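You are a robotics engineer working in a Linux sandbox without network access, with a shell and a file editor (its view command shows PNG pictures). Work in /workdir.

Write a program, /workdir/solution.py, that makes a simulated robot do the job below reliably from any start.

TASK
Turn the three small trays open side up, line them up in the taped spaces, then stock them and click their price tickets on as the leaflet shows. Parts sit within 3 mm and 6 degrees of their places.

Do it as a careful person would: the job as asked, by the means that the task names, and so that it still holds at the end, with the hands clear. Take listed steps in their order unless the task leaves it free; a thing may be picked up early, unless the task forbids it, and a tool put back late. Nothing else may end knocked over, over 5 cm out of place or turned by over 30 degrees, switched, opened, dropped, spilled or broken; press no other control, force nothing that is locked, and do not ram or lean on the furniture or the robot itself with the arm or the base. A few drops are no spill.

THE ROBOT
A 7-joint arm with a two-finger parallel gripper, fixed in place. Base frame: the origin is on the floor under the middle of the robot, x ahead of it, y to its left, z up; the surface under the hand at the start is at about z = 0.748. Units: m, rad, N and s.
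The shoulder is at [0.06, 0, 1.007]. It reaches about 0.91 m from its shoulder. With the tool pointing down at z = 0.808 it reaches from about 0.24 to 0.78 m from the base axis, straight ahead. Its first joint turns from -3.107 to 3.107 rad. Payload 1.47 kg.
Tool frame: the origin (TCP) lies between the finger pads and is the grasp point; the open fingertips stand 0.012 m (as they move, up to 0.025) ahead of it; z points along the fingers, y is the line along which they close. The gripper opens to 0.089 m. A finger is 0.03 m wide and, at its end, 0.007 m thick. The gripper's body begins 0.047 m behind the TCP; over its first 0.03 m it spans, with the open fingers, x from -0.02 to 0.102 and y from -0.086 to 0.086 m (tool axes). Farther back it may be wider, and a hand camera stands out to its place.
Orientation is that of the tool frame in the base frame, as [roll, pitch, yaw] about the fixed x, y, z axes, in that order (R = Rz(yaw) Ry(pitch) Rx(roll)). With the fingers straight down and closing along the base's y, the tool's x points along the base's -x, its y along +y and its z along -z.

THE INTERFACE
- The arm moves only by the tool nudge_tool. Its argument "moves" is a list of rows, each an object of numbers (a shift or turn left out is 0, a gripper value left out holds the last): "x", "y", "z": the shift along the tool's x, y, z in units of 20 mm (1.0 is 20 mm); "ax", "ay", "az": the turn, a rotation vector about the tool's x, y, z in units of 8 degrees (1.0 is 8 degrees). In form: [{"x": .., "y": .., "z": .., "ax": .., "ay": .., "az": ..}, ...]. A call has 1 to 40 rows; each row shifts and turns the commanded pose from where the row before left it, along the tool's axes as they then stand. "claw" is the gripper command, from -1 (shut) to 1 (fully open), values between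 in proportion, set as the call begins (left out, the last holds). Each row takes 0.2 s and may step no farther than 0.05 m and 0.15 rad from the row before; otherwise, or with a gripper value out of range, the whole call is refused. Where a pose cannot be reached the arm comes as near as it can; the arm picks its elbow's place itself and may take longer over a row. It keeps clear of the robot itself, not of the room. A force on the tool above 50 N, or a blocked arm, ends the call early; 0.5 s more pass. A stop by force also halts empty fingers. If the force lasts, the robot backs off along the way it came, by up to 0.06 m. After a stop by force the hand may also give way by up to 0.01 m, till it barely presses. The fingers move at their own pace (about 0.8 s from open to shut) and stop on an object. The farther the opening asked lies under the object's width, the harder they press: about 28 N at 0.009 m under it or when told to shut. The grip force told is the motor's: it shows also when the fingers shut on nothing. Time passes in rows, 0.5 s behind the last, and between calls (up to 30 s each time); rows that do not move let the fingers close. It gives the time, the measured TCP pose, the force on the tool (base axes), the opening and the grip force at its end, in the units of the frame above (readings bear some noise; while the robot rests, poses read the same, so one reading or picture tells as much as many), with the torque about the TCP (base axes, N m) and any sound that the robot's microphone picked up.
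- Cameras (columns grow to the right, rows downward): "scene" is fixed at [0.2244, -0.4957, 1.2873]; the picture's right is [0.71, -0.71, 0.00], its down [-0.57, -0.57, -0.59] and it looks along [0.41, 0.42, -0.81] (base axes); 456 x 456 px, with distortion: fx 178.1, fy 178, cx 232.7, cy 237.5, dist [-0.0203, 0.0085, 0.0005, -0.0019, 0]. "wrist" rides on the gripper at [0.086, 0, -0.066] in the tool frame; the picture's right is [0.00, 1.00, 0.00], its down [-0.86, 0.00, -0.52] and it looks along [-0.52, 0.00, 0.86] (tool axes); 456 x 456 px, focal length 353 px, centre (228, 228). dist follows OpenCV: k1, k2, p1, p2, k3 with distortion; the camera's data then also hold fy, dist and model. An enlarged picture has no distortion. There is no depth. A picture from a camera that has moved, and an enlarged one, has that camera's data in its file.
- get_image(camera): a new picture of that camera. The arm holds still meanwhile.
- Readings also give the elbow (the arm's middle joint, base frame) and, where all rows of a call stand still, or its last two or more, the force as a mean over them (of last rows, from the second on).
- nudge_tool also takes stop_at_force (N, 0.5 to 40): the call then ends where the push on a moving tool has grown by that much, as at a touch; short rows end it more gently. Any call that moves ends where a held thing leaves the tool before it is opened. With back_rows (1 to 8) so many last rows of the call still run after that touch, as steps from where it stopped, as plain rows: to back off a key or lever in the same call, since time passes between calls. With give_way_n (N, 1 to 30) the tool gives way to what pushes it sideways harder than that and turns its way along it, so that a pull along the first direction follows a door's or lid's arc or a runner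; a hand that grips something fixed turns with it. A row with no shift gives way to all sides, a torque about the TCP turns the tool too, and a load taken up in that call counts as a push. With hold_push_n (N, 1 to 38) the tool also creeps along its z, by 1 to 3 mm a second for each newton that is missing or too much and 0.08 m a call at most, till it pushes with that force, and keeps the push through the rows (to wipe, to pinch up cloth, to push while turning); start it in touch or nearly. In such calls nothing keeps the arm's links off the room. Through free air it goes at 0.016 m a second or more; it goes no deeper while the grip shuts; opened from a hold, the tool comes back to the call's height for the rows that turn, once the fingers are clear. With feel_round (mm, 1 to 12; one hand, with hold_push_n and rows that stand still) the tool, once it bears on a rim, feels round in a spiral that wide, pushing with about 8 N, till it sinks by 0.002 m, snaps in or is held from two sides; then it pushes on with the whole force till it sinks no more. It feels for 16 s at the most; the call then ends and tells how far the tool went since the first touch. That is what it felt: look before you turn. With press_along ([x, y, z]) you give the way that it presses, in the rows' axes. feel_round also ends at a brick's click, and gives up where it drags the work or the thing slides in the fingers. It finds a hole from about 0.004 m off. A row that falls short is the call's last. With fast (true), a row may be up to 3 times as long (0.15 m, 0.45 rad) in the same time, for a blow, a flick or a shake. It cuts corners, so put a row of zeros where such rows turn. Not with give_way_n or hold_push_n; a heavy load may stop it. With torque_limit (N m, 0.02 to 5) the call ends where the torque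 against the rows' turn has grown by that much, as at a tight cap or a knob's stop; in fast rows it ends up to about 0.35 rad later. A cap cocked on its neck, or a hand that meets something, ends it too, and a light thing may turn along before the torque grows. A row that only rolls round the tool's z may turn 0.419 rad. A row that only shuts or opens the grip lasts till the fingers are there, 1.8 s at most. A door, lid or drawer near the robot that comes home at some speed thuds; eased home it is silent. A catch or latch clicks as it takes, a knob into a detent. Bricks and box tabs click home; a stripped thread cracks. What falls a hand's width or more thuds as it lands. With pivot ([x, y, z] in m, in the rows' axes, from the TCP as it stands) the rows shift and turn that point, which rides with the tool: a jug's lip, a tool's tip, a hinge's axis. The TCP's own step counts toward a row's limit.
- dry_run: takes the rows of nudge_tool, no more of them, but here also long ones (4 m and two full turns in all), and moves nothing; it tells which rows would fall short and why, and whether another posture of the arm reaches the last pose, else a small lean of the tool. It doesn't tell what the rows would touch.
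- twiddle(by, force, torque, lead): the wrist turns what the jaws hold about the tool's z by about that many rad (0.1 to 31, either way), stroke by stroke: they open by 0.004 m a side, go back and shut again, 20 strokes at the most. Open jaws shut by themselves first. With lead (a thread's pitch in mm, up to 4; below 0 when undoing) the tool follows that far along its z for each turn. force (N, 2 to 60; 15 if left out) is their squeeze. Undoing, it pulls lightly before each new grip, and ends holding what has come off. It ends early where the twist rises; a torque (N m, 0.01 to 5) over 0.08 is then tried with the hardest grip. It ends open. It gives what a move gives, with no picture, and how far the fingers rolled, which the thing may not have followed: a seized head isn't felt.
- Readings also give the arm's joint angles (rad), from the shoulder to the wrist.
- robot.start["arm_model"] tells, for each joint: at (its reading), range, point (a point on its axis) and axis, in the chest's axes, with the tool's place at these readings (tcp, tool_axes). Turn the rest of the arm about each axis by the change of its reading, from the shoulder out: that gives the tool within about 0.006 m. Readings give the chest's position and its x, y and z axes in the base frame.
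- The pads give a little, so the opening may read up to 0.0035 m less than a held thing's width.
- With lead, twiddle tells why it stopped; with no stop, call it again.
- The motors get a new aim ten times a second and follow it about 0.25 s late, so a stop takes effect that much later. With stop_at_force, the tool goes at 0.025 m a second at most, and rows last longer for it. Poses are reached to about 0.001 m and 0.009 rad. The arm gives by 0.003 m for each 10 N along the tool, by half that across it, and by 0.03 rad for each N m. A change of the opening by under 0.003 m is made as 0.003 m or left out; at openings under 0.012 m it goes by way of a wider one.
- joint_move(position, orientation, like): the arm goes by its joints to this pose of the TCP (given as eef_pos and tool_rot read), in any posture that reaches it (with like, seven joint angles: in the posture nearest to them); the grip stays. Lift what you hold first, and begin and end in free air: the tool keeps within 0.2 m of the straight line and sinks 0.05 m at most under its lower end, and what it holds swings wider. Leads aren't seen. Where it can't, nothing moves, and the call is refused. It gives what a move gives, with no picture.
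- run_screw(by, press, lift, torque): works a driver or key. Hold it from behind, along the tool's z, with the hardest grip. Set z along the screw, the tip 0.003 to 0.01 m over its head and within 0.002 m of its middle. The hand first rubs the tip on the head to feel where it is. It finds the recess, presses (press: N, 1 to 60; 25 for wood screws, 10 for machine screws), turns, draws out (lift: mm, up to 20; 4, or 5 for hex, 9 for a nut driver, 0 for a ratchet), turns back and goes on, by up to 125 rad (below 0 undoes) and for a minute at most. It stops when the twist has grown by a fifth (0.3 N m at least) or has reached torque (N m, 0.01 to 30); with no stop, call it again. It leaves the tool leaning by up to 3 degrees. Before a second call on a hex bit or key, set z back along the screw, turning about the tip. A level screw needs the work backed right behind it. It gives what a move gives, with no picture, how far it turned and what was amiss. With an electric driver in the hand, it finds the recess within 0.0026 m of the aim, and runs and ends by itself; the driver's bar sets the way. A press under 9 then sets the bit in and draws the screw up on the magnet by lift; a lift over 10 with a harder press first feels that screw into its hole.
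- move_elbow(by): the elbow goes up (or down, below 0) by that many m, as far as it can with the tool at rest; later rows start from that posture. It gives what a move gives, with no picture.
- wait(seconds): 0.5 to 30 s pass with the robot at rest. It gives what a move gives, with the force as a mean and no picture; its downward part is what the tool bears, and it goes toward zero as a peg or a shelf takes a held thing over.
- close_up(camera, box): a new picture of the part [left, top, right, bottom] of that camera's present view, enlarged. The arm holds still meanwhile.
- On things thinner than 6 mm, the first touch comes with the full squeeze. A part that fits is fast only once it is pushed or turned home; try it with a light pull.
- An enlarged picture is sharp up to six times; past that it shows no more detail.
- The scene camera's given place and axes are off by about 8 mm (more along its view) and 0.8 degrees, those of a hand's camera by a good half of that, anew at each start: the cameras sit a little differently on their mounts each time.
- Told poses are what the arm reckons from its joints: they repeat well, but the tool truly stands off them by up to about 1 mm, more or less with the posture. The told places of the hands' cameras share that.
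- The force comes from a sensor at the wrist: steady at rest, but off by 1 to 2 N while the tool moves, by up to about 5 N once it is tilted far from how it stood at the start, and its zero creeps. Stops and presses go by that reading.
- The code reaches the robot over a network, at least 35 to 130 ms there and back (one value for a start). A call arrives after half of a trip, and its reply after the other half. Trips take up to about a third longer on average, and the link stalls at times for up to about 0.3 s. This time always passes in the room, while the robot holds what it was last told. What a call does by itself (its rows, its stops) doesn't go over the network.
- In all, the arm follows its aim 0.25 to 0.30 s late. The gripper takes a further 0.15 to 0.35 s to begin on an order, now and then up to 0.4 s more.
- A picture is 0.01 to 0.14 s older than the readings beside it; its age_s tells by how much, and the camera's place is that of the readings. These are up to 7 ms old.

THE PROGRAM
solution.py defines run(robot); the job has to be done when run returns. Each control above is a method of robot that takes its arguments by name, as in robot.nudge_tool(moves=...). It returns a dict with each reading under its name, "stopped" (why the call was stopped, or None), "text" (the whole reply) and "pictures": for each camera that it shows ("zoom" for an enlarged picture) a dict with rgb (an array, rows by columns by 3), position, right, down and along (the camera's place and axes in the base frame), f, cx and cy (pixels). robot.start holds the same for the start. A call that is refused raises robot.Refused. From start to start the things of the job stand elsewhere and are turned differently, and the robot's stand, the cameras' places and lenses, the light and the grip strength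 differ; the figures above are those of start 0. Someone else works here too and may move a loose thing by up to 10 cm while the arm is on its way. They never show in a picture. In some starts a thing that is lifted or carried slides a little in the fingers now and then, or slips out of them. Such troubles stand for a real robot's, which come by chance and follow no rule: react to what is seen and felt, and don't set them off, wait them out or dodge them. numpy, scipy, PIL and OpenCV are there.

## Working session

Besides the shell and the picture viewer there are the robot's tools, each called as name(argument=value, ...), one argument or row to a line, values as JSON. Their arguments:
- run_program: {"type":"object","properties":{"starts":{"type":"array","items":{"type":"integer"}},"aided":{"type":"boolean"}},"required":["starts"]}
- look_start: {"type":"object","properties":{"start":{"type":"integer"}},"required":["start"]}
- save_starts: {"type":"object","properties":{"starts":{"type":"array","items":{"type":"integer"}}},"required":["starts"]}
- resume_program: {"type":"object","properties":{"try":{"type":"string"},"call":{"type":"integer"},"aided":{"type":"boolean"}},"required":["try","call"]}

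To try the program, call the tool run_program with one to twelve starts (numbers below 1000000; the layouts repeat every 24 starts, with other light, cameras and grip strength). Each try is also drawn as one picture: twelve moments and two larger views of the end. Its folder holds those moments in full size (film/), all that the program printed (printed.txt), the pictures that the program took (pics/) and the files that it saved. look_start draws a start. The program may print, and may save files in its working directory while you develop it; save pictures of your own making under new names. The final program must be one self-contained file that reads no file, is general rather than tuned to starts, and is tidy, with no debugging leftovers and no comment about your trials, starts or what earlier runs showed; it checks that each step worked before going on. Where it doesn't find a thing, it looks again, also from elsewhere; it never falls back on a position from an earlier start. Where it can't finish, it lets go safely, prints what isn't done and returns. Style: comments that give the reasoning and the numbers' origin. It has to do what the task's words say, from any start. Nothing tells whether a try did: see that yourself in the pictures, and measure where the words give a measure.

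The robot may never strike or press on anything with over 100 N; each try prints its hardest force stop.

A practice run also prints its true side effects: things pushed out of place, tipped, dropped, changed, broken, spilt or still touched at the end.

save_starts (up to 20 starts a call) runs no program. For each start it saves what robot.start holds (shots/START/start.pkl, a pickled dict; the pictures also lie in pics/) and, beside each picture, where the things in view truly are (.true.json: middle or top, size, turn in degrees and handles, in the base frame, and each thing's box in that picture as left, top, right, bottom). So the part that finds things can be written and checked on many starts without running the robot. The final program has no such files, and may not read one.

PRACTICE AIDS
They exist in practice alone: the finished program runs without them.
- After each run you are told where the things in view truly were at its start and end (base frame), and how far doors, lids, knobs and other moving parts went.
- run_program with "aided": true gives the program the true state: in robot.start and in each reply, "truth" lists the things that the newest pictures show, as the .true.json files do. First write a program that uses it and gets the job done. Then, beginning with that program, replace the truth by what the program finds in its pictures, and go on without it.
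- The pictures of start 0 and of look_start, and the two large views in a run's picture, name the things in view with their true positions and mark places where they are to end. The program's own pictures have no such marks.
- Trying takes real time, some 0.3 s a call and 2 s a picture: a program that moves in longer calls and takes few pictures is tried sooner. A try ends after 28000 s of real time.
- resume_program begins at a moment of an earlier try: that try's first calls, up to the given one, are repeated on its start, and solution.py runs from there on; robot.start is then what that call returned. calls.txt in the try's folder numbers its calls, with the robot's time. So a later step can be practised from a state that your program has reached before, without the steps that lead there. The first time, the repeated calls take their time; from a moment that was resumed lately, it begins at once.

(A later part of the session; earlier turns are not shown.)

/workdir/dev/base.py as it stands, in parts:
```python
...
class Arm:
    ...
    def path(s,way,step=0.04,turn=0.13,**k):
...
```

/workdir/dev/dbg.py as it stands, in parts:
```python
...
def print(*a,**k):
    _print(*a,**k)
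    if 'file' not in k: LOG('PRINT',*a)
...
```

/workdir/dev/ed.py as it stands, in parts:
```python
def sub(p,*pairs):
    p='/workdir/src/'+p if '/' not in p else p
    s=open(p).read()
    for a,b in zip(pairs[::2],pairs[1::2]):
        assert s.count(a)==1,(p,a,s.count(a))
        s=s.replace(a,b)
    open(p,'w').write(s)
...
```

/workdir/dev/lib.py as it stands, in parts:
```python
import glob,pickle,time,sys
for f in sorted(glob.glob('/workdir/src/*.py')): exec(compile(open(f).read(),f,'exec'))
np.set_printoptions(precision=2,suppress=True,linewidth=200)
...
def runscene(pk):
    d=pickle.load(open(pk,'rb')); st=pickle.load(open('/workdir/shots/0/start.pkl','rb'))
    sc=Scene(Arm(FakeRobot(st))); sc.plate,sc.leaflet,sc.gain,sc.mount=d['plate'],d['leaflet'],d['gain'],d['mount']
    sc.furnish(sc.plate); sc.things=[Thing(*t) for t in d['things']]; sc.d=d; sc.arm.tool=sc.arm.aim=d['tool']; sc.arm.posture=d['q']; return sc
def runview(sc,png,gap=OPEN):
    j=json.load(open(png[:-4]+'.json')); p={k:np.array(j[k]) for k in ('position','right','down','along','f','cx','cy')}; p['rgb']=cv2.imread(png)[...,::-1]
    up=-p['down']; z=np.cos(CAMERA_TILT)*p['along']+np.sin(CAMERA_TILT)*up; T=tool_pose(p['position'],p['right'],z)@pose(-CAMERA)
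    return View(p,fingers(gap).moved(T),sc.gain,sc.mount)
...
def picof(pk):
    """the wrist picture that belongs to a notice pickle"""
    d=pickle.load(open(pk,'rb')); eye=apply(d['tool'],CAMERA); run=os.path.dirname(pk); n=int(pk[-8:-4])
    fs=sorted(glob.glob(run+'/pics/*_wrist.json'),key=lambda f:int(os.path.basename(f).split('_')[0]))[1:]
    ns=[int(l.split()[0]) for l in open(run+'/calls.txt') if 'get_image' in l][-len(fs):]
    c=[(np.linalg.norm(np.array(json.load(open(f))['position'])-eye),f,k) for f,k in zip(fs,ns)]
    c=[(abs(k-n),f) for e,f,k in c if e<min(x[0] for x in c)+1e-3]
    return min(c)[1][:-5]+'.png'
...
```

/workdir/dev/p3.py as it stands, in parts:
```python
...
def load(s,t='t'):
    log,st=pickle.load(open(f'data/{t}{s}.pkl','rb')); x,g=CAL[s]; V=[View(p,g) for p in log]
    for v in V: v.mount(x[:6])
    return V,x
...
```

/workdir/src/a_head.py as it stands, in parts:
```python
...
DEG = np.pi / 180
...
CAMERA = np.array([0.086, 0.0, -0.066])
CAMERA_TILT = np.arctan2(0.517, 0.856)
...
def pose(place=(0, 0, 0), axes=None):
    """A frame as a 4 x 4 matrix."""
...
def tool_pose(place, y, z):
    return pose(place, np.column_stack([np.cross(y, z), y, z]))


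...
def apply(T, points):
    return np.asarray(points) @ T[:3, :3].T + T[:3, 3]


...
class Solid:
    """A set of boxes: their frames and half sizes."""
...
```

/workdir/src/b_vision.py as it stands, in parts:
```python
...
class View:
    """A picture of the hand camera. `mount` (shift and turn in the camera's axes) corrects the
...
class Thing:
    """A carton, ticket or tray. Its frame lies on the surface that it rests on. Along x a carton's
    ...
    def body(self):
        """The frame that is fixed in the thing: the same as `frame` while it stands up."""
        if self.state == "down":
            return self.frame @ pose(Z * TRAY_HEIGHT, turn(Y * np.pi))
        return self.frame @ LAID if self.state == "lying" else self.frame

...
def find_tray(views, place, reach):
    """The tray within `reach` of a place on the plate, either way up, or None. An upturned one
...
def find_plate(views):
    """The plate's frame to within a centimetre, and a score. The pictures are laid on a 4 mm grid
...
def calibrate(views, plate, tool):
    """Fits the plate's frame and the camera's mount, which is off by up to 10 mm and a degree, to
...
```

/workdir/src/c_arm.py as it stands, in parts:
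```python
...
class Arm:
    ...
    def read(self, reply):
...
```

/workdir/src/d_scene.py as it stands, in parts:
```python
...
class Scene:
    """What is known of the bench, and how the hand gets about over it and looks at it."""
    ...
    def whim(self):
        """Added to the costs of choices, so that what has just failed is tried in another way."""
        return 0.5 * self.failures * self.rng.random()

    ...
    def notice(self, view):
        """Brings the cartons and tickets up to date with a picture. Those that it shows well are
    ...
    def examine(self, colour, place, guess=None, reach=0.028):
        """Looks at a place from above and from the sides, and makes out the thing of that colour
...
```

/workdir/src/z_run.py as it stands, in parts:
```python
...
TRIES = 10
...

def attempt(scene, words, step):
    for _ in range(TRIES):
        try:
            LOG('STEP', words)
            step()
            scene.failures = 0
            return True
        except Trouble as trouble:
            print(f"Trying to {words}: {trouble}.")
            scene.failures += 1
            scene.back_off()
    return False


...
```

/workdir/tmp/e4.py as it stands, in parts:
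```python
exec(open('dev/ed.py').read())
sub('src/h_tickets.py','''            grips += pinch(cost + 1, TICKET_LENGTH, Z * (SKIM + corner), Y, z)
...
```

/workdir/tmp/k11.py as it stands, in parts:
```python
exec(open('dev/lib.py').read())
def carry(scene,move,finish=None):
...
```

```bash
    """Whether a thing lies on the patch, in good view and not inside another. Where the picture
    cuts the patch off, a ticket isn't believed: the end of a carton may pass for one."""
    cut = (patch > cv2.erode(view.clear, disc(3), borderValue=0)).any()
    return ((view.draw(thing.parts()) & patch).any() and cover(thing, view, others)[0] > 0.7
            and thing.solid.spacing(others) > -0.006 and not (cut and thing.kind == "ticket"))


def sight_lines(''','''    @cached_property
    def shape(self):''','''    @property
    def centre(self):
        """The middle, in the base frame."""
        return apply(self.body, self.middle)

    @cached_property
    def shape(self):''')
sub('d_scene.py','''        places = [apply(self.plate, (x, k * SPACE_PITCH, 0)) for x in (0, 0.19, 0.36) for k in range(-2, 3)]
        places.sort(key=lambda place: np.linalg.norm((place - start)[:2]))
''','''        places = apply(self.plate, lattice((0, 0.19, 0.36), np.arange(-2, 3) * SPACE_PITCH, 0))
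        places = sorted(places.reshape(-1, 3), key=lambda at: np.linalg.norm((at - start)[:2]))
''','''            tray = self.tray_at(place)
            if not found() and tray and any(self.tray_at(carton.place) is tray for carton in self.all("carton", colour)):
''','''            stock = set(self.inside(self.tray_at(place))) & set(self.all("carton", colour))
            if stock and not found():
''','''            return [View(picture, fingers(OPEN).moved(tool), self.gain, self.mount) for picture, tool in shots]
''','''            return [View(picture, fingers(OPEN).moved(tool), self.gain, self.mount)
                    for picture, tool in shots]
''','fit = refine(thing, [view], others, reaches=(0.004, 0.0015, 0.001))','fit = refine(thing, [view], others, reaches=(0.004, *FINE[1:]))'.replace('(0.004, *FINE[1:])','(0.004, 0.0015, 0.001)'))
sub('e_plan.py','''    return [Grip(cost, width, tool_pose(tip - z * fingertip(width), side * y, z)) for side in (1, -1)]
''','''    place = tip - z * fingertip(width)
    return [Grip(cost, width, tool_pose(place, side * y, z)) for side in (1, -1)]
''','''    return replace(reach, postures=postures, cost=reach.cost + scene.arm.model.strain(postures[-1], near))
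''','''    strain = scene.arm.model.strain(postures[-1], near)
    return replace(reach, postures=postures, cost=reach.cost + strain)
''','''            body = hand(grip.width) + load_of(thing, grip)
            if next(scene.routes(take.postures[0], put.postures[0], body, thing, straight=True), None):
''','''            body = hand(grip.width) + load_of(thing, grip)
            if any(scene.routes(take.postures[0], put.postures[0], body, thing, straight=True)):
''',''' The cheapest have much room round them, and are near the thing,
    far from the bench's edges and ends, and 0.55 m from the shoulder, where the hand can lean any way."""''',
''' The cheapest have much room round them, and are near the
    thing, far from the bench's edges, and 0.55 m from the shoulder, where the hand can lean any
    way."""''','''    others, patch = scene.walls + scene.solids(thing), Solid.of(((-0.04, -0.04, 0), (0.04, 0.04, 0.05)))
    goals = []
''','''    patch = Solid.of(((-0.04, -0.04, 0), (0.04, 0.04, 0.05)))
    others, goals = scene.walls + scene.solids(thing), []
''','reaches=(0.003, 0.0015, 0.001))','reaches=FINE)',
'''    if share > 0.3 and (fit.quality < 0.45 or coloured < 0.25 or not near(fit.frame, thing.frame, 0.004, 5)):
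''','''    there = fit.quality >= 0.45 and coloured >= 0.25 and near(fit.frame, thing.frame, 0.004, 5)
    if share > 0.3 and not there:
''','''        arm.slide(shifted(start, 0.002 * Z), shifted(end, 0.002 * Z), shifted(end, 0.0005 * Z), step=0.002)
''','''        arm.slide(*shifted(np.array([start, end]), 0.002 * Z), shifted(end, 0.0005 * Z), step=0.002)
''','''            arm.slide(shifted(arm.tool, Z * max(0.005, move.put.path[0][2, 3] - arm.tool[2, 3])), step=0.01)
''','''            rise = max(0.005, (move.put.path[0] - arm.tool)[2, 3])
            arm.slide(shifted(arm.tool, rise * Z), step=0.01)
''')
sub('d_scene.py','and next(self.routes(arm.posture, postures[0], hand(OPEN)), None)):','and any(self.routes(arm.posture, postures[0], hand(OPEN)))):')
sub('f_trays.py','reaches=(0.003, 0.0015, 0.001))','reaches=FINE)',
'''            views += [scene.view(tray.place, distance, leaned(Z, side * DEG, 15 * DEG)) for side in (90, 200, 340)]
''','''            views += [scene.view(tray.place, distance, leaned(Z, side * DEG, 15 * DEG))
                      for side in (90, 200, 340)]
''','''            moved = apart(found.frame, tray.frame)
            tray = scene.renew(tray, replace(found, colour=colour, frame=facing(found.frame, scene.plate)))
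''','''            moved, frame = apart(found.frame, tray.frame), facing(found.frame, scene.plate)
            tray = scene.renew(tray, replace(found, colour=colour, frame=frame))
''','''    """Where the rim's middle is too far off, it is taken nearer by, but still opposite the studs."""''',
'''    """Turns an upturned tray over. Where the middle of its rim is out of reach, the rim is taken
    nearer by, but still opposite the studs."""''',
'''    _, hook, under, *lever, half_shut, shut, lifted, over, _, _, _, above, down = approach(scene, plans, tray)
''','''    path = approach(scene, plans, tray)
    _, hook, under, *lever, half_shut, shut, lifted, swung, _, _, _, above, down = path
''','arm.slide(over, above, step=0.012)','arm.slide(swung, above, step=0.012)',
'''    over = shifted(lifted, 0.01 * Z) @''','''    swung = shifted(lifted, 0.01 * Z) @''','*between(over, shifted(down','*between(swung, shifted(down',
'''    empty = not any(scene.tray_at(thing.place) is tray for thing in scene.loose())
    lift = 0.035 * Z * (empty and not near(tray.frame, goal, 0.025, 20))
''','''    lift = 0.035 * Z * (not scene.inside(tray) and not near(tray.frame, goal, 0.025, 20))
''','''        wall = at_rim(half, np.array([-0.0778, y, 0.047]), 90 + TRAY_LEAN / DEG, WALL, camera, RIM_DEPTH)
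        start, end = tray.frame @ wall, goal @ wall
        plans.append(([start @ pose(-0.07 * Z), start, shifted(start, lift), shifted(end, lift), end,
                       end @ pose(-0.07 * Z)], [opening] * 6))
''','''        rim = np.array([-0.0778, y, 0.047])     # the wall's top, just inside the rim's bead
        wall = at_rim(half, rim, 90 + TRAY_LEAN / DEG, WALL, camera, RIM_DEPTH)
        start, end, back = tray.frame @ wall, goal @ wall, pose(-0.07 * Z)
        path = [start @ back, start, shifted(start, lift), shifted(end, lift), end, end @ back]
        plans.append((path, [opening] * 6))
''')
sub('g_cartons.py','''        depth = 0.020 if deep else 0.008 * -z[2] - 0.007 * abs(z[0]) - 0.0015     # the rib stays out
''','''        # A finger's rib begins 8 mm behind its tip and is 14 mm wide; it has to stay over the top.
        depth = 0.020 if deep else 0.008 * -z[2] - 0.007 * abs(z[0]) - 0.0015
''','''    return between(facing(tray.frame, space), space, 3)[1] @ pose((0, number * CARTON_PITCH, TRAY_FLOOR))
''','''    halfway = between(facing(tray.frame, space), space, 3)[1]
    return halfway @ pose((0, number * CARTON_PITCH, TRAY_FLOOR))
''','''        return move.cost + 10 * (scene.tray_at(move.goal.thing.place) is None) if move else 100 + scene.whim()
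''','''        if not move:
            return 100 + scene.whim()
        return move.cost + 10 * (scene.tray_at(move.goal.thing.place) is None)
''','''            advance(scene, carton, move_toward(scene, carton, frame if fussy else facing(frame, carton.frame)))
''','''            place = frame if fussy else facing(frame, carton.frame)
            advance(scene, carton, move_toward(scene, carton, place))
''','''        tray = scene.all("tray", colour)[0]
        scene.make_sure([thing for thing in scene.loose() if scene.tray_at(thing.place) is tray])
''','''        scene.make_sure(scene.inside(scene.all("tray", colour)[0]))
''')
cut('h_tickets.py','def ticket_grips(','def standing_goals(','''def standing_grips():
    """By the ends or across the card, low down; the higher ones are for tight places."""
    grips = []
    for tilt, higher in product(np.arange(-60, 61, 15) * DEG, (0, 0.028)):
        cost, low = abs(tilt) * 2 + 100 * higher, SKIM + FINGER_HALF * abs(np.sin(tilt))
        grips += pinch(cost + 1, TICKET_LENGTH, Z * (low + higher), Y, turn(Y * tilt) @ -Z)
        for y in (0, 0.02, -0.02):
            tip = np.array([0, y, max(FOOT_HEIGHT + low, higher + 0.010)])
            grips += pinch(cost + 50 * abs(y), CARD, tip, X, turn(X * tilt) @ -Z)
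    return grips


def lying_grips():
    """By the ends, or else across the foot."""
    grips = []
    for tilt in np.arange(-60, 61, 15) * DEG:
        cost, corner = abs(tilt) * 2, FINGER_HALF * abs(np.sin(tilt))
        z = turn(Y * tilt) @ -Z @ LAID[:3, :3]
        for shift in (0, 0.008, 0.016, 0.024):
            # Unshifted, the fingertips' lower corner goes under the foot.
            tip = (shift - 0.017 - 0.012 * np.sign(tilt) * np.cos(tilt), 0, SKIM + corner)
            grips += pinch(cost + 100 * shift, TICKET_LENGTH, apply(inverse(LAID), tip), Y, z)
        for y, clear in product((0, 0.02, -0.02), (SKIM, 2 * SKIM)):
            tip = np.array([-CARD / 2 - clear - corner, y, FOOT_HEIGHT / 2])
            grips += pinch(cost + 1000 * clear + 50 * abs(y), FOOT_HEIGHT, tip, Z,
                           turn(Z * tilt) @ X)
    return grips


''')
sub('h_tickets.py','''    scene.things = [thing for thing in scene.things if thing not in scene.all("ticket", colour)] + [ticket]
    return ticket
''','''    for double in set(scene.all("ticket", colour)) - {ticket}:      # there is only one
        scene.renew(double, None)
    return ticket
''','''    can_press, can_raise = (can_take(scene, grips, ticket) for grips in (pressing_grips(), raising_grips()))
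    if ticket.state == "up":
        move = plan_move(scene, ticket, ticket_grips(ticket), free_goals(scene, ticket, "up"), can_press)
    else:
        move = (plan_move(scene, ticket, raising_grips(), standing_goals(scene, ticket), can_press)
                or plan_move(scene, ticket, ticket_grips(ticket), free_goals(scene, ticket, "lying"), can_raise))
''','''    can_press = can_take(scene, pressing_grips(), ticket)
    can_raise = can_take(scene, raising_grips(), ticket)
    plan = partial(plan_move, scene, ticket)
    if ticket.state == "up":
        move = plan(standing_grips(), free_goals(scene, ticket, "up"), can_press)
    else:
        move = (plan(raising_grips(), standing_goals(scene, ticket), can_press)
                or plan(lying_grips(), free_goals(scene, ticket, "lying"), can_raise))
''','''        move = ticket.state == "up" and plan_move(scene, ticket, pressing_grips(), [Goal(0, seated, seat)])
''','''        goal = Goal(0, seated, seat)
        move = ticket.state == "up" and plan_move(scene, ticket, pressing_grips(), [goal])
''')
sub('i_mishaps.py','''             for grip in ticket_grips(replace(thing, state="lying")) for half in (0, np.pi)]''','''             for grip in lying_grips() for half in (0, np.pi)]''',
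'''        grips = carton_grips(thing) if thing.kind == "carton" else ticket_grips(thing)
''','''        grips = (carton_grips(thing) if thing.kind == "carton"
                 else standing_grips() if thing.state == "up" else lying_grips())
''','''    middle, goals = apply(thing.body, thing.middle), []
    middle[2] = np.vstack(thing.parts())[:, 2].min()
    for over in (0.001, 0.008, 0.016):
        goals += [replace(goal, cost=goal.cost + 200 * over)
                  for goal in free_goals(scene, thing, "askew", shifted(thing.body, over * Z - middle))]
''','''    under, goals = np.r_[thing.centre[:2], np.vstack(thing.parts())[:, 2].min()], []
    for fall in (0.001, 0.008, 0.016):
        lie = shifted(thing.body, fall * Z - under)
        goals += [replace(goal, cost=goal.cost + 200 * fall)
                  for goal in free_goals(scene, thing, "askew", lie)]
''','''    distances = {thing: thing.solid.spacing(solid, 1) for thing in scene.loose(*but)}
    farther = gap + CARTON_PITCH
    for thing in sorted(distances, key=distances.get):
        if distances[thing] < farther:
            move = set_aside(scene, thing, lambda goal: goal.thing.solid.spacing(solid, 1) > farther)
            if move:
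                return carry(scene, move)
            if distances[thing] < gap and drag(scene, thing):
                return
''','''    def distance(thing):
        return thing.solid.spacing(solid, 1)

    for thing in sorted(scene.loose(*but), key=distance):
        if distance(thing) < gap + CARTON_PITCH:
            move = set_aside(scene, thing, lambda goal: distance(goal.thing) > gap + CARTON_PITCH)
            if move:
                carry(scene, move)
            if move or distance(thing) < gap and drag(scene, thing):
                return
''')
cut('i_mishaps.py','def drag(','def advance(','''def slides(scene, thing):
    """Ways to slide a thing to where it is nearer or has more room, best first: where the fingers
    press, the way it goes, and how far the hand leans."""
    raised = scene.obstacles(thing).above(thing.place[2] + 0.002)

    def awkward(solid):
        radius = np.linalg.norm((solid.frames[0, :3, 3] - scene.arm.model.shoulder)[:2])
        return 30 * max(0, abs(radius - 0.5) - 0.2) + 60 * (0.025 - solid.spacing(raised, 0.025))

    # The fingers press on a carton's top or on a lying ticket's card.
    if thing.kind == "carton":
        spots = lattice((0, 0.03, -0.03), (0, 0.010, -0.010), CARTON[thing.colour][2])
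    else:
        spots = lattice(-CARD / 2, (0, 0.02, -0.02), (0.028, 0.040))
    trials = []
    for azimuth, length in product(np.arange(0, 360, 30) * DEG, (0.03, 0.05, 0.08)):
        way = length * heading(yaw_of(thing.frame) + azimuth)
        swept = thing.solid.moved([pose(part * way) for part in (0.25, 0.5, 0.75, 1)])
        gain = awkward(thing.solid) - awkward(thing.solid.moved(pose(way))) - 5 * length
        level = all(scene.floor(corner + way) == scene.floor(thing.place)
                    for corner in np.vstack(thing.parts()))
        if gain > 0.2 and level and swept.spacing(raised) > min(0.004, thing.solid.spacing(raised)):
            for spot, lean in product(spots.reshape(-1, 3), (0, 15, 30, 40, 50)):
                # A carton that is pulled across tips, unless the fingers press on its rear side.
                across = np.sin(azimuth) * (thing.kind == "carton")
                cost = lean / 60 + 15 * np.hypot(*spot[:2]) + abs(across) + 60 * across * spot[1]
                trials.append((cost - gain + scene.whim(), apply(thing.body, spot), way, lean * DEG))
    return [trial[1:] for trial in sorted(trials, key=lambda trial: trial[0])]


def drag(scene, thing):
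    """Slides a standing carton or a lying ticket under the fingertips, if there is a way."""
    if (thing.kind, thing.state) not in (("carton", "up"), ("ticket", "lying")):
        return False
    arm, gap, outward = scene.arm, 0.014, scene.outward(thing.place)
    sideways = heading(outward + np.pi / 2)
    for spot, way, lean in slides(scene, thing):
        z = leaned(-Z, outward, -lean)
        lower_edge = np.cross(sideways, z) * FINGER_HALF * (lean > 0)
        start = tool_pose(spot - lower_edge - z * fingertip(gap), -sideways, z)
        path = [shifted(start, by) for by in (0.07 * Z, 0 * Z, way / 2, way, way + 0.07 * Z)]
        postures = scene.posture_for(path, hand(gap), scene.obstacles(thing), 0.002)
        if postures is not None and hand(gap).moved(start).spacing(thing.solid) > -0.002:
            LOG('DRAG', str(thing), 'way', way * 1e3, 'lean', lean / DEG, 'spot', apply(inverse(thing.body), spot) * 1e3)
            scene.travel(path[0], postures[0])
            arm.grip(gap)
            scene.renew(thing, replace(thing, frame=shifted(thing.frame, way), new=True))
            press_and_slide(arm, start, shifted(start, way), 3)
            scene.look(thing.place + way, 0.35)
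            return True
    return False


''')
sub('i_mishaps.py','''        ends = [pose(Z * CARTON[thing.colour][0] / 2, turn(Y * side * np.pi / 2)) @ pose(-thing.middle)
                for side in (1, -1)]
''','''        middle = Z * CARTON[thing.colour][0] / 2
        ends = [pose(middle, turn(Y * side * np.pi / 2)) @ pose(-thing.middle) for side in (1, -1)]
''','''        scene.search(lost.colour, lambda: lost.kind not in scene.missing(lost.colour), scene.arm.tool[:3, 3])
''','''        scene.search(lost.colour, lambda: lost.kind not in scene.missing(lost.colour))
''','key=lambda thing: apply(thing.body, thing.middle)[2]','key=lambda thing: thing.centre[2]')
sub('d_scene.py','''    def search(self, colour, found, start):
        """Looks over the whole bench, beginning near `start`, till''','''    def search(self, colour, found):
        """Looks over the whole bench, beginning near the hand, till''','''        places = apply(self.plate, lattice((0, 0.19''','''        start = self.arm.tool[:3, 3]
        places = apply(self.plate, lattice((0, 0.19''')
sub('g_cartons.py','scene.search(colour, loose, scene.arm.tool[:3, 3])','scene.search(colour, loose)')
sub('h_tickets.py','scene.search(colour, known, scene.arm.tool[:3, 3])','scene.search(colour, known)')
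sub('z_run.py','''            ("slide the tray for the {} cartons to where it is turned", stage_tray, ("green", "blue", "yellow")),
''','''            ("slide the tray for the {} cartons up to the studs", stage_tray,
             ("green", "blue", "yellow")),
''')
E
python /tmp/ed2.py; python dev/final.py tmp/final.py; grep -nE '^.{101,}' src/*.py | grep -vE ':\s*(LOG|DBG|SHOW|KEEP)\(' | sed 's#src/##'; grep -n "ticket_grips" src/*
```

```text
2493 lines; over 100: 1 max 101
long get_bearings 47
i_mishaps.py:100:                trials.append((cost - gain + scene.whim(), apply(thing.body, spot), way, lean * DEG))
```

```bash
cd /workdir && python - <<'E'
exec(open('dev/ed.py').read())
sub('i_mishaps.py','''                cost = lean / 60 + 15 * np.hypot(*spot[:2]) + abs(across) + 60 * across * spot[1]
                trials.append((cost - gain + scene.whim(), apply(thing.body, spot), way, lean * DEG))
''','''                cost = (lean / 60 + 15 * np.hypot(*spot[:2]) + abs(across) + 60 * across * spot[1]
                        - gain + scene.whim())
                trials.append((cost, apply(thing.body, spot), way, lean * DEG))
''')
E
cat > tmp/reg.py <<'E'
import sys
exec(open('dev/lib.py').read().replace('/workdir/src/','/workdir/'+sys.argv[1]+'/'))
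np.set_printoptions(precision=4,suppress=True,linewidth=200)
for run in ['runs/056_start26','runs/056_start30','runs/055_start4']:
    js=sorted(glob.glob(run+'/pics/*_wrist.json'),key=lambda f:int(os.path.basename(f).split('_')[0]))[1:]
    P=np.array([json.load(open(f))['position'] for f in js])
    ns=np.array([int(l.split()[0]) for l in open(run+'/calls.txt') if 'get_image' in l][-len(js):])
    pks=sorted(glob.glob(run+'/n*.pkl')); sc=runscene(pks[0]); gain=sc.gain
    sc.mount=np.zeros(6); V=[runview(sc,f[:-5]+'.png') for f in js[:8]]
    score,pl=find_plate(V[:3]); j=json.load(open(js[0])); z=np.cos(CAMERA_TILT)*np.array(j['along'])-np.sin(CAMERA_TILT)*np.array(j['down'])
    pl,m,miss=calibrate(V,pl,tool_pose(np.array(j['position']),np.array(j['right']),z)@pose(-CAMERA)); print(round(score,3),pl[:3,3],m,round(miss,3))
    t=find_tray(V[:2],pl[:3,3],0.1); print(t.state,t.place,round(t.quality,3))
    for pk in pks[::4]:
        sc=runscene(pk); n=int(pk[-8:-4]); e=np.linalg.norm(P-apply(sc.d['tool'],CAMERA),axis=1)
        i=np.argmin(np.where(e<e.min()+1e-3,np.abs(ns-n),1e9)); v=runview(sc,js[i][:-5]+'.png')
        sc.things=[Thing(*t) for t in pickle.loads(sc.d['before'])]; sc.notice(v)
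        print(n,len(sc.things),sum(t.frame[:3,[0,3]].ravel() for t in sc.things),round(sum(t.quality for t in sc.things),3))
for f in sorted(glob.glob('runs/055_start*/e*.pkl'))[::9]:
    d=pickle.load(open(f,'rb')); sc=runscene(f)
    V=[View(v,Solid(*v['screen']),sc.gain,sc.mount) for v in d['views']]
    it=iter(V+V); Scene.view=lambda *a: next(it)
    g=d['guess'] and Thing(*d['guess']); sc.things+=[g] if g else []
    t=sc.examine(d['colour'],d['place'],g); print(f,t and (str(t),t.state,t.place,t.body[:3,0],round(t.quality,2)))
E
(python tmp/reg.py src_v6 > tmp/o1.txt 2>&1 & python tmp/reg.py src > tmp/o2.txt 2>&1; wait); wc -l tmp/o1.txt; diff tmp/o1.txt tmp/o2.txt; tail -5 tmp/o2.txt
```

```text
69 tmp/o1.txt
runs/055_start13/e0693.pkl ('blue carton', 'up', array([ 0.5713, -0.087 ,  0.7404]), array([ 0.0011, -1.    ,  0.    ]), 1.0)
runs/055_start17/e0937.pkl ('green ticket', 'up', array([0.3261, 0.1828, 0.7561]), array([-1.    ,  0.0045,  0.    ]), 0.75)
runs/055_start2/e0764.pkl ('blue carton', 'askew', array([ 0.5198, -0.0973,  0.7859]), array([ 0.771 ,  0.1332, -0.6228]), 0.95)
runs/055_start5/e0269.pkl ('green carton', 'up', array([ 0.6278, -0.1243,  0.7395]), array([ 0.9918, -0.1276,  0.    ]), 0.73)
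runs/055_start6/e1042.pkl ('green ticket', 'askew', array([0.3968, 0.0571, 0.8135]), array([ 0.9117,  0.4109, -0.0009]), 0.93)
```

```bash
cd /workdir && (python tmp/t5.py 0 > tmp/o3.txt 2>&1 & python tmp/k11.py 1 > tmp/o4.txt 2>&1; wait); cat tmp/o3.txt tmp/o4.txt
```

```text
0 T0/0 T7/0 T8/0 T5/0 T8/0 | T0/0 T2/0 T5/36 | T1/0 T2/0 T3/12 || T9/0 T5/0 T5/0 14
2 T0/0 T5/0 T8/0 drag drag T6/12 T8/0 | T0/0 T2/0 T3/0 | T0/0 T3/0 drag T3/0 || T9/0 T5/0 T5/0 12
4 T0/0 T5/0 T8/0 T5/0 T8/0 | T0/0 T3/0 T3/0 | T1/0 T4/24 drag T3/12 || T9/0 T5/0 T5/0 13
6 T0/0 T5/0 T8/0 T5/0 T8/0 | T0/0 T3/0 T3/0 | T1/0 T3/0 T3/12 || T9/0 T5/0 T5/0 13
8 T0/0 T6/0 T8/0 T5/0 T8/0 | T1/0 T5/0 T3/0 | T0/0 T3/0 T4/24 || T9/0 T5/0 T5/0 15
10 T0/0 T5/0 T8/0 T5/0 T8/0 | T0/0 T3/0 T4/24 | T0/0 T2/0 T3/12 || T9/0 T5/0 T5/0 13
12 T0/0 T5/0 T8/0 T5/0 T8/0 | T0/0 T2/0 T3/0 | T0/0 T3/0 T3/12 || T9/0 T5/0 T5/0 13
14 T0/0 T5/0 T8/0 T5/0 T8/0 | T0/0 T3/0 drag f1/0 drag T4/24 | T0/0 T3/0 T5/12 || T9/0 T5/0 T5/0 12
16 T0/0 T5/0 T8/0 T5/0 T8/0 | T0/0 T2/0 T2/0 | T1/12 T4/24 drag T6/36 || T9/0 T5/0 T5/0 11
18 T0/0 T5/0 T8/0 T5/0 T8/0 | T1/0 T4/0 T3/0 | T0/0 T3/12 drag T4/24 || T9/0 T5/0 T5/0 12
start10 wallend yellow cu>u7 tu>u7 5.3
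start10 wallend blue cu>u3 drag tu>u7 4.6
start10 wall green tu>u6 1.1
start10 between green cu>u7 drag tu>u7 4.4
start14 wallend blue cu>u4 drag tu>u8 4.4
start14 wallend green cu>u7 drag tu>u6 6.2
start14 wall blue cu>u4 tu>u7 2.1
start14 between green cu>u7 drag tu>u7 5.0
start17 wallend blue cu>u3 drag tu>u7 3.8
start17 wallend blue cu>u3 drag tu>u7 4.0
start17 wall yellow cu>u3 tu>u6 1.8
start17 between yellow cu>a12 cu>u8 tu>u3 5.3
start2/ wallend yellow cu>u8 tu>u6 2.9
start2/ wallend yellow cu>u8 tu>u6 3.1
start2/ wall green tu>u6 0.7
start2/ between yellow cu>a12 cu>u7 tu>u3 5.8
start4/ wallend green cu>u7 drag tu>u6 3.6
start4/ wallend blue cu>u3 drag tu>u6 5.6
start4/ wall yellow cu>u3 tu>u7 5.1
start4/ between blue cu>u3 drag tu>u9 4.0
start9/ wallend yellow cu>u7 tu>u6 9.2
start9/ wallend green cu>u7 drag tu>u7 5.0
start9/ wall yellow cu>u3 tu>u8 3.9
start9/ between blue cu>u3 drag tu>u9 3.9
```

```bash
cd /workdir && python - <<'E'
exec(open('dev/ed.py').read())
sub('z_run.py','''def attempt(scene, words, step):
    for _ in range(TRIES):''','''def attempt(scene, words, step):
    """Gives whether the step got done. A picture with too little in it may make a fit raise an
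    error; that is met like any other trouble, by backing off and looking again."""
    for _ in range(TRIES):''','except Trouble as trouble:','except (Trouble, ValueError, IndexError, cv2.error) as trouble:')
E
sed -i 's/^SEED=1/SEED=2/' dev/x24.py; dev/build.sh dev/x24.py
```

```text
(no output)
```

run_program(
  starts=[36,37,38,39,40,41,42,43,50,52,59,61],
)

```text
start 36: the program ran to its end; ended at 2107 s after 1505 calls; force stops 0; side effects: none; picture: runs/057_start36/film.png
truly, at the start (base frame, m): 
truly, at the end (base frame, m): small basket tray middle [0.449, 0.233, 0.786], turned -90.0 degrees; small basket tray middle [0.45, -0.005, 0.786], turned -90.0 degrees; small basket tray middle [0.449, -0.243, 0.786], turned -90.0 degrees; scrub pad pack middle [0.449, -0.064, 0.786], turned 0.0 degrees; laundry bar pack middle [0.449, -0.301, 0.782], turned 0.0 degrees; laundry bar pack middle [0.45, -0.243, 0.782], turned 0.0 degrees; laundry bar pack middle [0.45, -0.186, 0.782], turned 0.0 degrees; price ticket middle [0.325, 0.233, 0.781], turned -90.0 degrees; price ticket middle [0.325, -0.005, 0.781], turned -90.0 degrees; price ticket middle [0.325, -0.243, 0.781], turned -90.0 degrees
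Trying to stock the green cartons: injected drop.
Trying to stock the green cartons: the held thing left the tool; the commanded pose is now the measured one.
Trying to stock the blue cartons: the held thing left the tool; the commanded pose is now the measured one.
Trying to stock the blue cartons: injected drop.
Trying to stock the blue cartons: injected drop.
Trying to click the green ticket on: injected drop.
Trying to click the green ticket on: the held thing left the tool; the commanded pose is now the measured one.
Trying to click the green ticket on: injected drop.
Trying to click the blue ticket on: injected drop.
Trying to click the blue ticket on: stopped in row 5: the held thing left the tool; the commanded pose is now the measured one.
All done.

start 37: the program ran to its end; ended at 1904 s after 1368 calls; force stops 0; side effects: none; picture: runs/057_start37/film.png
truly, at the start (base frame, m): 
truly, at the end (base frame, m): small basket tray middle [0.401, 0.234, 0.786], turned -90.0 degrees; small basket tray middle [0.401, -0.005, 0.786], turned -90.0 degrees; small basket tray middle [0.401, -0.243, 0.786], turned -90.0 degrees; dish bar pack middle [0.4, 0.291, 0.779], turned 0.0 degrees; dish bar pack middle [0.401, 0.234, 0.779], turned 0.0 degrees; dish bar pack middle [0.4, 0.175, 0.779], turned 0.0 degrees; scrub pad pack middle [0.401, -0.005, 0.786], turned 0.0 degrees; scrub pad pack middle [0.401, 0.054, 0.786], turned 0.0 degrees; scrub pad pack middle [0.402, -0.063, 0.786], turned 0.0 degrees; laundry bar pack middle [0.401, -0.185, 0.782], turned 0.0 degrees; laundry bar pack middle [0.4, -0.244, 0.782], turned 0.0 degrees; laundry bar pack middle [0.4, -0.301, 0.782], turned 0.0 degrees; price ticket middle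 [0.275, 0.233, 0.781], turned -90.0 degrees; price ticket middle [0.275, -0.243, 0.781], turned -90.0 degrees
Trying to stock the green cartons: injected drop.
Trying to stock the green cartons: injected drop.
Trying to stock the green cartons: injected drop.
Trying to click the green ticket on: injected drop.
Trying to click the green ticket on: injected drop.
Trying to click the yellow ticket on: injected drop.
All done.

start 38: the program ran to its end; ended at 2264 s after 1551 calls; force stops 0; side effects: none; picture: runs/057_start38/film.png
truly, at the start (base frame, m): 
truly, at the end (base frame, m): small basket tray middle [0.401, 0.133, 0.786], turned -90.0 degrees; small basket tray middle [0.401, -0.104, 0.786], turned -90.0 degrees; small basket tray middle [0.401, -0.342, 0.786], turned -90.0 degrees; dish bar pack middle [0.401, 0.134, 0.779], turned 0.0 degrees; dish bar pack middle [0.4, 0.075, 0.779], turned 0.0 degrees; dish bar pack middle [0.401, 0.192, 0.779], turned 0.0 degrees; scrub pad pack middle [0.401, -0.162, 0.786], turned 0.0 degrees; laundry bar pack middle [0.401, -0.401, 0.782], turned 0.0 degrees; laundry bar pack middle [0.4, -0.285, 0.782], turned 0.0 degrees; laundry bar pack middle [0.4, -0.342, 0.782], turned 0.0 degrees; price ticket middle [0.275, -0.343, 0.781], turned -90.0 degrees
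Trying to stock the green cartons: injected drop.
Trying to stock the yellow cartons: injected drop.
Trying to stock the yellow cartons: injected drop.
Trying to click the green ticket on: injected drop.
Trying to click the yellow ticket on: injected drop.
Trying to click the yellow ticket on: injected drop.
All done.

start 39: the program ran to its end; ended at 1606 s after 1144 calls; force stops 0; side effects: none; picture: runs/057_start39/film.png
truly, at the start (base frame, m): 
truly, at the end (base frame, m): small basket tray middle [0.401, 0.184, 0.786], turned -90.0 degrees; small basket tray middle [0.401, -0.056, 0.786], turned -90.0 degrees; small basket tray middle [0.401, -0.294, 0.786], turned -90.0 degrees; dish bar pack middle [0.401, 0.184, 0.779], turned 0.0 degrees; dish bar pack middle [0.401, 0.125, 0.779], turned 0.0 degrees; dish bar pack middle [0.4, 0.242, 0.779], turned 0.0 degrees; scrub pad pack middle [0.401, -0.055, 0.786], turned 0.0 degrees; scrub pad pack middle [0.401, 0.003, 0.786], turned 0.0 degrees; scrub pad pack middle [0.4, -0.113, 0.786], turned 0.0 degrees; laundry bar pack middle [0.402, -0.235, 0.782], turned 0.0 degrees; laundry bar pack middle [0.401, -0.293, 0.782], turned 0.0 degrees; laundry bar pack middle [0.402, -0.351, 0.782], turned 0.0 degrees; price ticket middle [0.275, 0.183, 0.781], turned -90.0 degrees; price ticket middle [0.275, -0.055, 0.781], turned -90.0 degrees; price ticket middle [0.275, -0.293, 0.781], turned -90.0 degrees; leaflet middle [0.79, -0.099, 0.873], turned -88.0 degrees
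Trying to stock the blue cartons: the held thing left the tool; the commanded pose is now the measured one.
Trying to click the green ticket on: injected drop.
Trying to click the yellow ticket on: injected drop.
Trying to click the yellow ticket on: injected drop.
All done.

start 40: the program ran to its end; ended at 2933 s after 1902 calls; force stops 0; side effects: none; picture: runs/057_start40/film.png
truly, at the start (base frame, m): 
truly, at the end (base frame, m): small basket tray middle [0.401, 0.431, 0.786], turned -90.0 degrees; small basket tray middle [0.4, 0.195, 0.786], turned -90.0 degrees; small basket tray middle [0.401, -0.043, 0.786], turned -90.0 degrees; dish bar pack middle [0.401, 0.491, 0.779], turned 0.0 degrees; dish bar pack middle [0.4, 0.432, 0.779], turned 0.0 degrees; dish bar pack middle [0.401, 0.374, 0.779], turned 0.0 degrees; scrub pad pack middle [0.4, 0.251, 0.786], turned -1.0 degrees; scrub pad pack middle [0.4, 0.136, 0.786], turned -1.0 degrees; scrub pad pack middle [0.406, 0.195, 0.786], turned -1.0 degrees; price ticket middle [0.275, 0.433, 0.781], turned -90.0 degrees; price ticket middle [0.345, 0.196, 0.783], turned -90.0 degrees; price ticket middle [0.605, -0.327, 0.747], turned 100.0 degrees; leaflet middle [0.793, 0.176, 0.873], turned -90.0 degrees
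Trying to turn the tray for the yellow cartons: stopped in row 4: the held thing left the tool; the commanded pose is now the measured one.
Trying to stock the green cartons: injected drop.
Trying to stock the green cartons: injected drop.
Trying to stock the green cartons: the held thing left the tool; the commanded pose is now the measured one.
Trying to stock the green cartons: injected drop.
Trying to click the green ticket on: injected drop.
Trying to click the green ticket on: stopped in row 5: the held thing left the tool; the commanded pose is now the measured one.
Trying to click the yellow ticket on: injected drop.
Trying to click the yellow ticket on: injected drop.
Trying to click the yellow ticket on: the fingers met something at the yellow carton.
Trying to click the yellow ticket on: the fingers met something at the yellow carton.
Trying to click the yellow ticket on: the fingers met something at the yellow carton.
Trying to click the yellow ticket on: the fingers met something at the yellow carton.
Trying to click the yellow ticket on: the fingers met something at the yellow carton.
Trying to click the yellow ticket on: the fingers met something at the yellow carton.
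Trying to click the yellow ticket on: the fingers met something at the yellow carton.
Trying to click the yellow ticket on: the fingers met something at the yellow carton.
Not done: click the yellow ticket on; click the blue ticket on; check the green cartons and their tray; check the yellow cartons and their tray; check the blue cartons and their tray.

start 41: the program ran to its end; ended at 923 s after 600 calls; force stops 0; side effects: none; picture: runs/057_start41/film.png
truly, at the start (base frame, m): 
truly, at the end (base frame, m): small basket tray middle [0.451, 0.183, 0.786], turned -90.0 degrees; small basket tray middle [0.451, -0.054, 0.786], turned -90.0 degrees; small basket tray middle [0.451, -0.292, 0.786], turned -90.0 degrees; dish bar pack middle [0.451, 0.241, 0.779], turned 0.0 degrees; dish bar pack middle [0.451, 0.183, 0.779], turned 0.0 degrees; dish bar pack middle [0.62, 0.106, 0.76], turned -60.0 degrees; scrub pad pack middle [0.656, -0.055, 0.767], turned 60.0 degrees; scrub pad pack middle [0.725, -0.373, 0.767], turned 87.0 degrees; scrub pad pack middle [0.458, 0.009, 0.779], turned -2.0 degrees; laundry bar pack middle [0.671, 0.416, 0.763], turned 11.0 degrees; laundry bar pack middle [0.684, 0.29, 0.763], turned -7.0 degrees; laundry bar pack middle [0.732, 0.184, 0.763], turned 0.0 degrees; price ticket middle [0.641, -0.168, 0.747], turned -1.0 degrees; price ticket middle [0.632, -0.412, 0.747], turned -50.0 degrees; price ticket middle [0.621, -0.549, 0.747], turned 60.0 degrees
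Trying to slide the tray for the green cartons up to the studs: the fingers found nothing to press on.
Trying to stock the green cartons: injected drop.
Trying to stock the green cartons: injected drop.
Trying to stock the yellow cartons: injected drop.
Trying to stock the yellow cartons: there is no room for the hand.
Trying to stock the yellow cartons: there is no room for the hand.
Trying to stock the yellow cartons: there is no room for the hand.
Trying to stock the yellow cartons: there is no room for the hand.
Trying to stock the yellow cartons: there is no room for the hand.
Trying to stock the yellow cartons: there is no room for the hand.
Trying to stock the yellow cartons: there is no room for the hand.
Trying to stock the yellow cartons: there is no room for the hand.
Trying to stock the yellow cartons: there is no room for the hand.
Not done: stock the yellow cartons; stock the blue cartons; click the green ticket on; click the yellow ticket on; click the blue ticket on; check the green cartons and their tray; check the yellow cartons and their tray; check the blue cartons and their tray.

start 42: the program ran to its end; ended at 701 s after 332 calls; force stops 0; side effects: row tray on the floor; picture: runs/057_start42/film.png
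truly, at the start (base frame, m): 
truly, at the end (base frame, m): small basket tray middle [0.47, 0.194, 0.786], turned -88.0 degrees; small basket tray middle [0.469, -0.304, 0.786], turned -88.0 degrees; dish bar pack middle [0.685, 0.116, 0.76], turned -7.0 degrees; dish bar pack middle [0.701, 0.043, 0.76], turned -8.0 degrees; dish bar pack middle [0.709, -0.029, 0.76], turned -1.0 degrees; scrub pad pack middle [0.686, -0.111, 0.767], turned -10.0 degrees; scrub pad pack middle [0.69, -0.19, 0.767], turned -7.0 degrees; scrub pad pack middle [0.698, -0.253, 0.767], turned 0.0 degrees; laundry bar pack middle [0.696, 0.47, 0.763], turned -77.0 degrees; laundry bar pack middle [0.74, 0.285, 0.763], turned -11.0 degrees; laundry bar pack middle [0.712, 0.206, 0.763], turned 6.0 degrees; price ticket middle [0.674, -0.313, 0.747], turned -175.0 degrees; price ticket middle [0.654, -0.42, 0.747], turned 83.0 degrees; price ticket middle [0.82, -0.406, 0.747], turned -83.0 degrees; leaflet middle [0.874, -0.082, 0.873], turned -91.0 degrees
Trying to turn the tray for the yellow cartons: the tray's wall isn't between the fingers.
Trying to turn the tray for the yellow cartons: the tray of the yellow space isn't to be seen.
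Trying to turn the tray for the yellow cartons: the tray of the yellow space isn't to be seen.
Trying to turn the tray for the yellow cartons: the tray of the yellow space isn't to be seen.
Trying to turn the tray for the yellow cartons: the tray of the yellow space isn't to be seen.
Trying to turn the tray for the yellow cartons: the tray of the yellow space isn't to be seen.
Trying to turn the tray for the yellow cartons: the tray of the yellow space isn't to be seen.
Trying to turn the tray for the yellow cartons: the tray of the yellow space isn't to be seen.
Trying to turn the tray for the yellow cartons: the tray of the yellow space isn't to be seen.
Trying to turn the tray for the yellow cartons: the tray of the yellow space isn't to be seen.
Not done: turn the tray for the yellow cartons; turn the tray for the green cartons; turn the tray for the blue cartons; line up the tray for the green cartons; line up the tray for the yellow cartons; line up the tray for the blue cartons; stock the green cartons; stock the yellow cartons; stock the blue cartons; click the green ticket on; click the yellow ticket on; click the blue ticket on; check the green cartons and their tray; check the yellow cartons and their tray; check the blue cartons and their tray.

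start 43: the program ran to its end; ended at 737 s after 337 calls; force stops 0; side effects: row tray on the floor; picture: runs/057_start43/film.png
truly, at the start (base frame, m): 
truly, at the end (base frame, m): small basket tray middle [0.445, -0.104, 0.786], turned -90.0 degrees; small basket tray middle [0.42, -0.353, 0.786], turned -89.0 degrees; dish bar pack middle [0.643, 0.098, 0.76], turned 17.0 degrees; dish bar pack middle [0.665, -0.002, 0.76], turned -21.0 degrees; dish bar pack middle [0.664, -0.081, 0.76], turned 2.0 degrees; scrub pad pack middle [0.659, -0.157, 0.767], turned -19.0 degrees; scrub pad pack middle [0.668, -0.232, 0.767], turned -7.0 degrees; scrub pad pack middle [0.651, -0.333, 0.767], turned -167.0 degrees; laundry bar pack middle [0.57, 0.417, 0.763], turned 88.0 degrees; laundry bar pack middle [0.634, 0.287, 0.763], turned 70.0 degrees; laundry bar pack middle [0.746, 0.261, 0.763], turned -123.0 degrees; price ticket middle [0.702, -0.443, 0.747], turned -86.0 degrees; price ticket middle [0.629, -0.597, 0.747], turned 79.0 degrees; price ticket middle [0.694, -0.521, 0.747], turned 104.0 degrees
Trying to turn the tray for the green cartons: the tray's wall isn't between the fingers.
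Trying to turn the tray for the green cartons: the tray of the green space isn't to be seen.
Trying to turn the tray for the green cartons: the tray of the green space isn't to be seen.
Trying to turn the tray for the green cartons: the tray of the green space isn't to be seen.
Trying to turn the tray for the green cartons: the tray of the green space isn't to be seen.
Trying to turn the tray for the green cartons: the tray of the green space isn't to be seen.
Trying to turn the tray for the green cartons: the tray of the green space isn't to be seen.
Trying to turn the tray for the green cartons: the tray of the green space isn't to be seen.
Trying to turn the tray for the green cartons: the tray of the green space isn't to be seen.
Trying to turn the tray for the green cartons: the tray of the green space isn't to be seen.
Not done: turn the tray for the green cartons; turn the tray for the blue cartons; line up the tray for the green cartons; line up the tray for the yellow cartons; line up the tray for the blue cartons; stock the green cartons; stock the yellow cartons; stock the blue cartons; click the green ticket on; click the yellow ticket on; click the blue ticket on; check the green cartons and their tray; check the yellow cartons and their tray; check the blue cartons and their tray.

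start 50: the program ran to its end; ended at 1720 s after 1218 calls; force stops 0; side effects: none; picture: runs/057_start50/film.png
truly, at the start (base frame, m): 
truly, at the end (base frame, m): small basket tray middle [0.399, 0.233, 0.786], turned -90.0 degrees; small basket tray middle [0.399, -0.005, 0.786], turned -90.0 degrees; small basket tray middle [0.4, -0.242, 0.786], turned -90.0 degrees; scrub pad pack middle [0.399, -0.005, 0.786], turned 0.0 degrees; scrub pad pack middle [0.399, 0.053, 0.786], turned 0.0 degrees; scrub pad pack middle [0.4, -0.063, 0.786], turned 0.0 degrees; laundry bar pack middle [0.4, -0.301, 0.782], turned 0.0 degrees; laundry bar pack middle [0.4, -0.184, 0.782], turned 0.0 degrees; laundry bar pack middle [0.4, -0.242, 0.782], turned 0.0 degrees; price ticket middle [0.275, -0.005, 0.781], turned -90.0 degrees; price ticket middle [0.275, -0.243, 0.781], turned -90.0 degrees
Trying to stock the yellow cartons: injected drop.
Trying to stock the yellow cartons: injected drop.
Trying to click the yellow ticket on: injected drop.
All done.

start 52: the program ran to its end; ended at 1802 s after 1291 calls; force stops 0; side effects: none; picture: runs/057_start52/film.png
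truly, at the start (base frame, m): 
truly, at the end (base frame, m): small basket tray middle [0.4, 0.332, 0.786], turned -90.0 degrees; small basket tray middle [0.401, 0.095, 0.786], turned -90.0 degrees; small basket tray middle [0.4, -0.143, 0.786], turned -90.0 degrees; scrub pad pack middle [0.4, 0.094, 0.786], turned 0.0 degrees; scrub pad pack middle [0.4, 0.036, 0.786], turned 0.0 degrees; laundry bar pack middle [0.401, -0.201, 0.782], turned 0.0 degrees; laundry bar pack middle [0.401, -0.086, 0.782], turned 0.0 degrees; laundry bar pack middle [0.4, -0.144, 0.782], turned 0.0 degrees; price ticket middle [0.275, 0.095, 0.781], turned -90.0 degrees; price ticket middle [0.275, -0.143, 0.781], turned -90.0 degrees
Trying to stock the green cartons: the held thing left the tool; the commanded pose is now the measured one.
While backing off: stopped in row 1: the held thing left the tool; the commanded pose is now the measured one.
Trying to click the green ticket on: the green ticket has slid in the fingers.
Trying to click the green ticket on: injected drop.
Trying to click the blue ticket on: injected drop.
Trying to click the blue ticket on: injected drop.
All done.

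start 59: the program ran to its end; ended at 1426 s after 951 calls; force stops 0; side effects: none; picture: runs/057_start59/film.png
truly, at the start (base frame, m): 
truly, at the end (base frame, m): small basket tray middle [0.45, 0.233, 0.786], turned -90.0 degrees; small basket tray middle [0.45, -0.006, 0.786], turned -90.0 degrees; small basket tray middle [0.451, -0.244, 0.786], turned -90.0 degrees; dish bar pack middle [0.451, 0.175, 0.779], turned 0.0 degrees; dish bar pack middle [0.45, 0.232, 0.779], turned 0.0 degrees; dish bar pack middle [0.45, 0.29, 0.779], turned 0.0 degrees; scrub pad pack middle [0.45, -0.006, 0.786], turned 0.0 degrees; scrub pad pack middle [0.449, 0.052, 0.786], turned 0.0 degrees; scrub pad pack middle [0.451, -0.064, 0.786], turned 1.0 degrees; laundry bar pack middle [0.452, -0.186, 0.782], turned 0.0 degrees; laundry bar pack middle [0.451, -0.302, 0.782], turned 0.0 degrees; laundry bar pack middle [0.451, -0.244, 0.782], turned 0.0 degrees; price ticket middle [0.263, 0.14, 0.744], turned -90.0 degrees; price ticket middle [0.674, -0.519, 0.747], turned 108.0 degrees; price ticket middle [0.625, -0.375, 0.747], turned -165.0 degrees
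Trying to stock the yellow cartons: injected drop.
Trying to stock the yellow cartons: injected drop.
Trying to click the green ticket on: injected drop.
Trying to click the green ticket on: injected drop.
Trying to click the green ticket on: the tool hasn't got where it was sent.
Trying to click the green ticket on: the tool hasn't got where it was sent.
Trying to click the green ticket on: the tool hasn't got where it was sent.
Trying to click the green ticket on: the tool hasn't got where it was sent.
Trying to click the green ticket on: the tool hasn't got where it was sent.
Trying to click the green ticket on: the tool hasn't got where it was sent.
Trying to click the green ticket on: the tool hasn't got where it was sent.
Trying to click the green ticket on: the tool hasn't got where it was sent.
Not done: click the green ticket on; click the yellow ticket on; click the blue ticket on; check the green cartons and their tray; check the yellow cartons and their tray; check the blue cartons and their tray.

start 61: the program ran to its end; ended at 2281 s after 1623 calls; force stops 0; side effects: none; picture: runs/057_start61/film.png
truly, at the start (base frame, m): 
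truly, at the end (base frame, m): small basket tray middle [0.4, 0.234, 0.786], turned -90.0 degrees; small basket tray middle [0.4, -0.005, 0.786], turned -90.0 degrees; small basket tray middle [0.4, -0.242, 0.786], turned -90.0 degrees; dish bar pack middle [0.4, 0.236, 0.779], turned 0.0 degrees; dish bar pack middle [0.401, 0.292, 0.779], turned 0.0 degrees; dish bar pack middle [0.399, 0.176, 0.779], turned 0.0 degrees; scrub pad pack middle [0.4, -0.004, 0.786], turned 0.0 degrees; scrub pad pack middle [0.4, 0.054, 0.786], turned 1.0 degrees; scrub pad pack middle [0.401, -0.062, 0.786], turned 0.0 degrees; laundry bar pack middle [0.401, -0.184, 0.782], turned 0.0 degrees; laundry bar pack middle [0.4, -0.242, 0.782], turned 0.0 degrees; laundry bar pack middle [0.4, -0.299, 0.782], turned 0.0 degrees; price ticket middle [0.275, 0.233, 0.781], turned -90.0 degrees; price ticket middle [0.275, -0.243, 0.781], turned -90.0 degrees
Trying to stock the green cartons: injected drop.
Trying to stock the yellow cartons: injected drop.
Trying to stock the yellow cartons: injected drop.
Trying to click the green ticket on: injected drop.
Trying to click the green ticket on: injected drop.
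Trying to click the yellow ticket on: injected drop.
All done.
```

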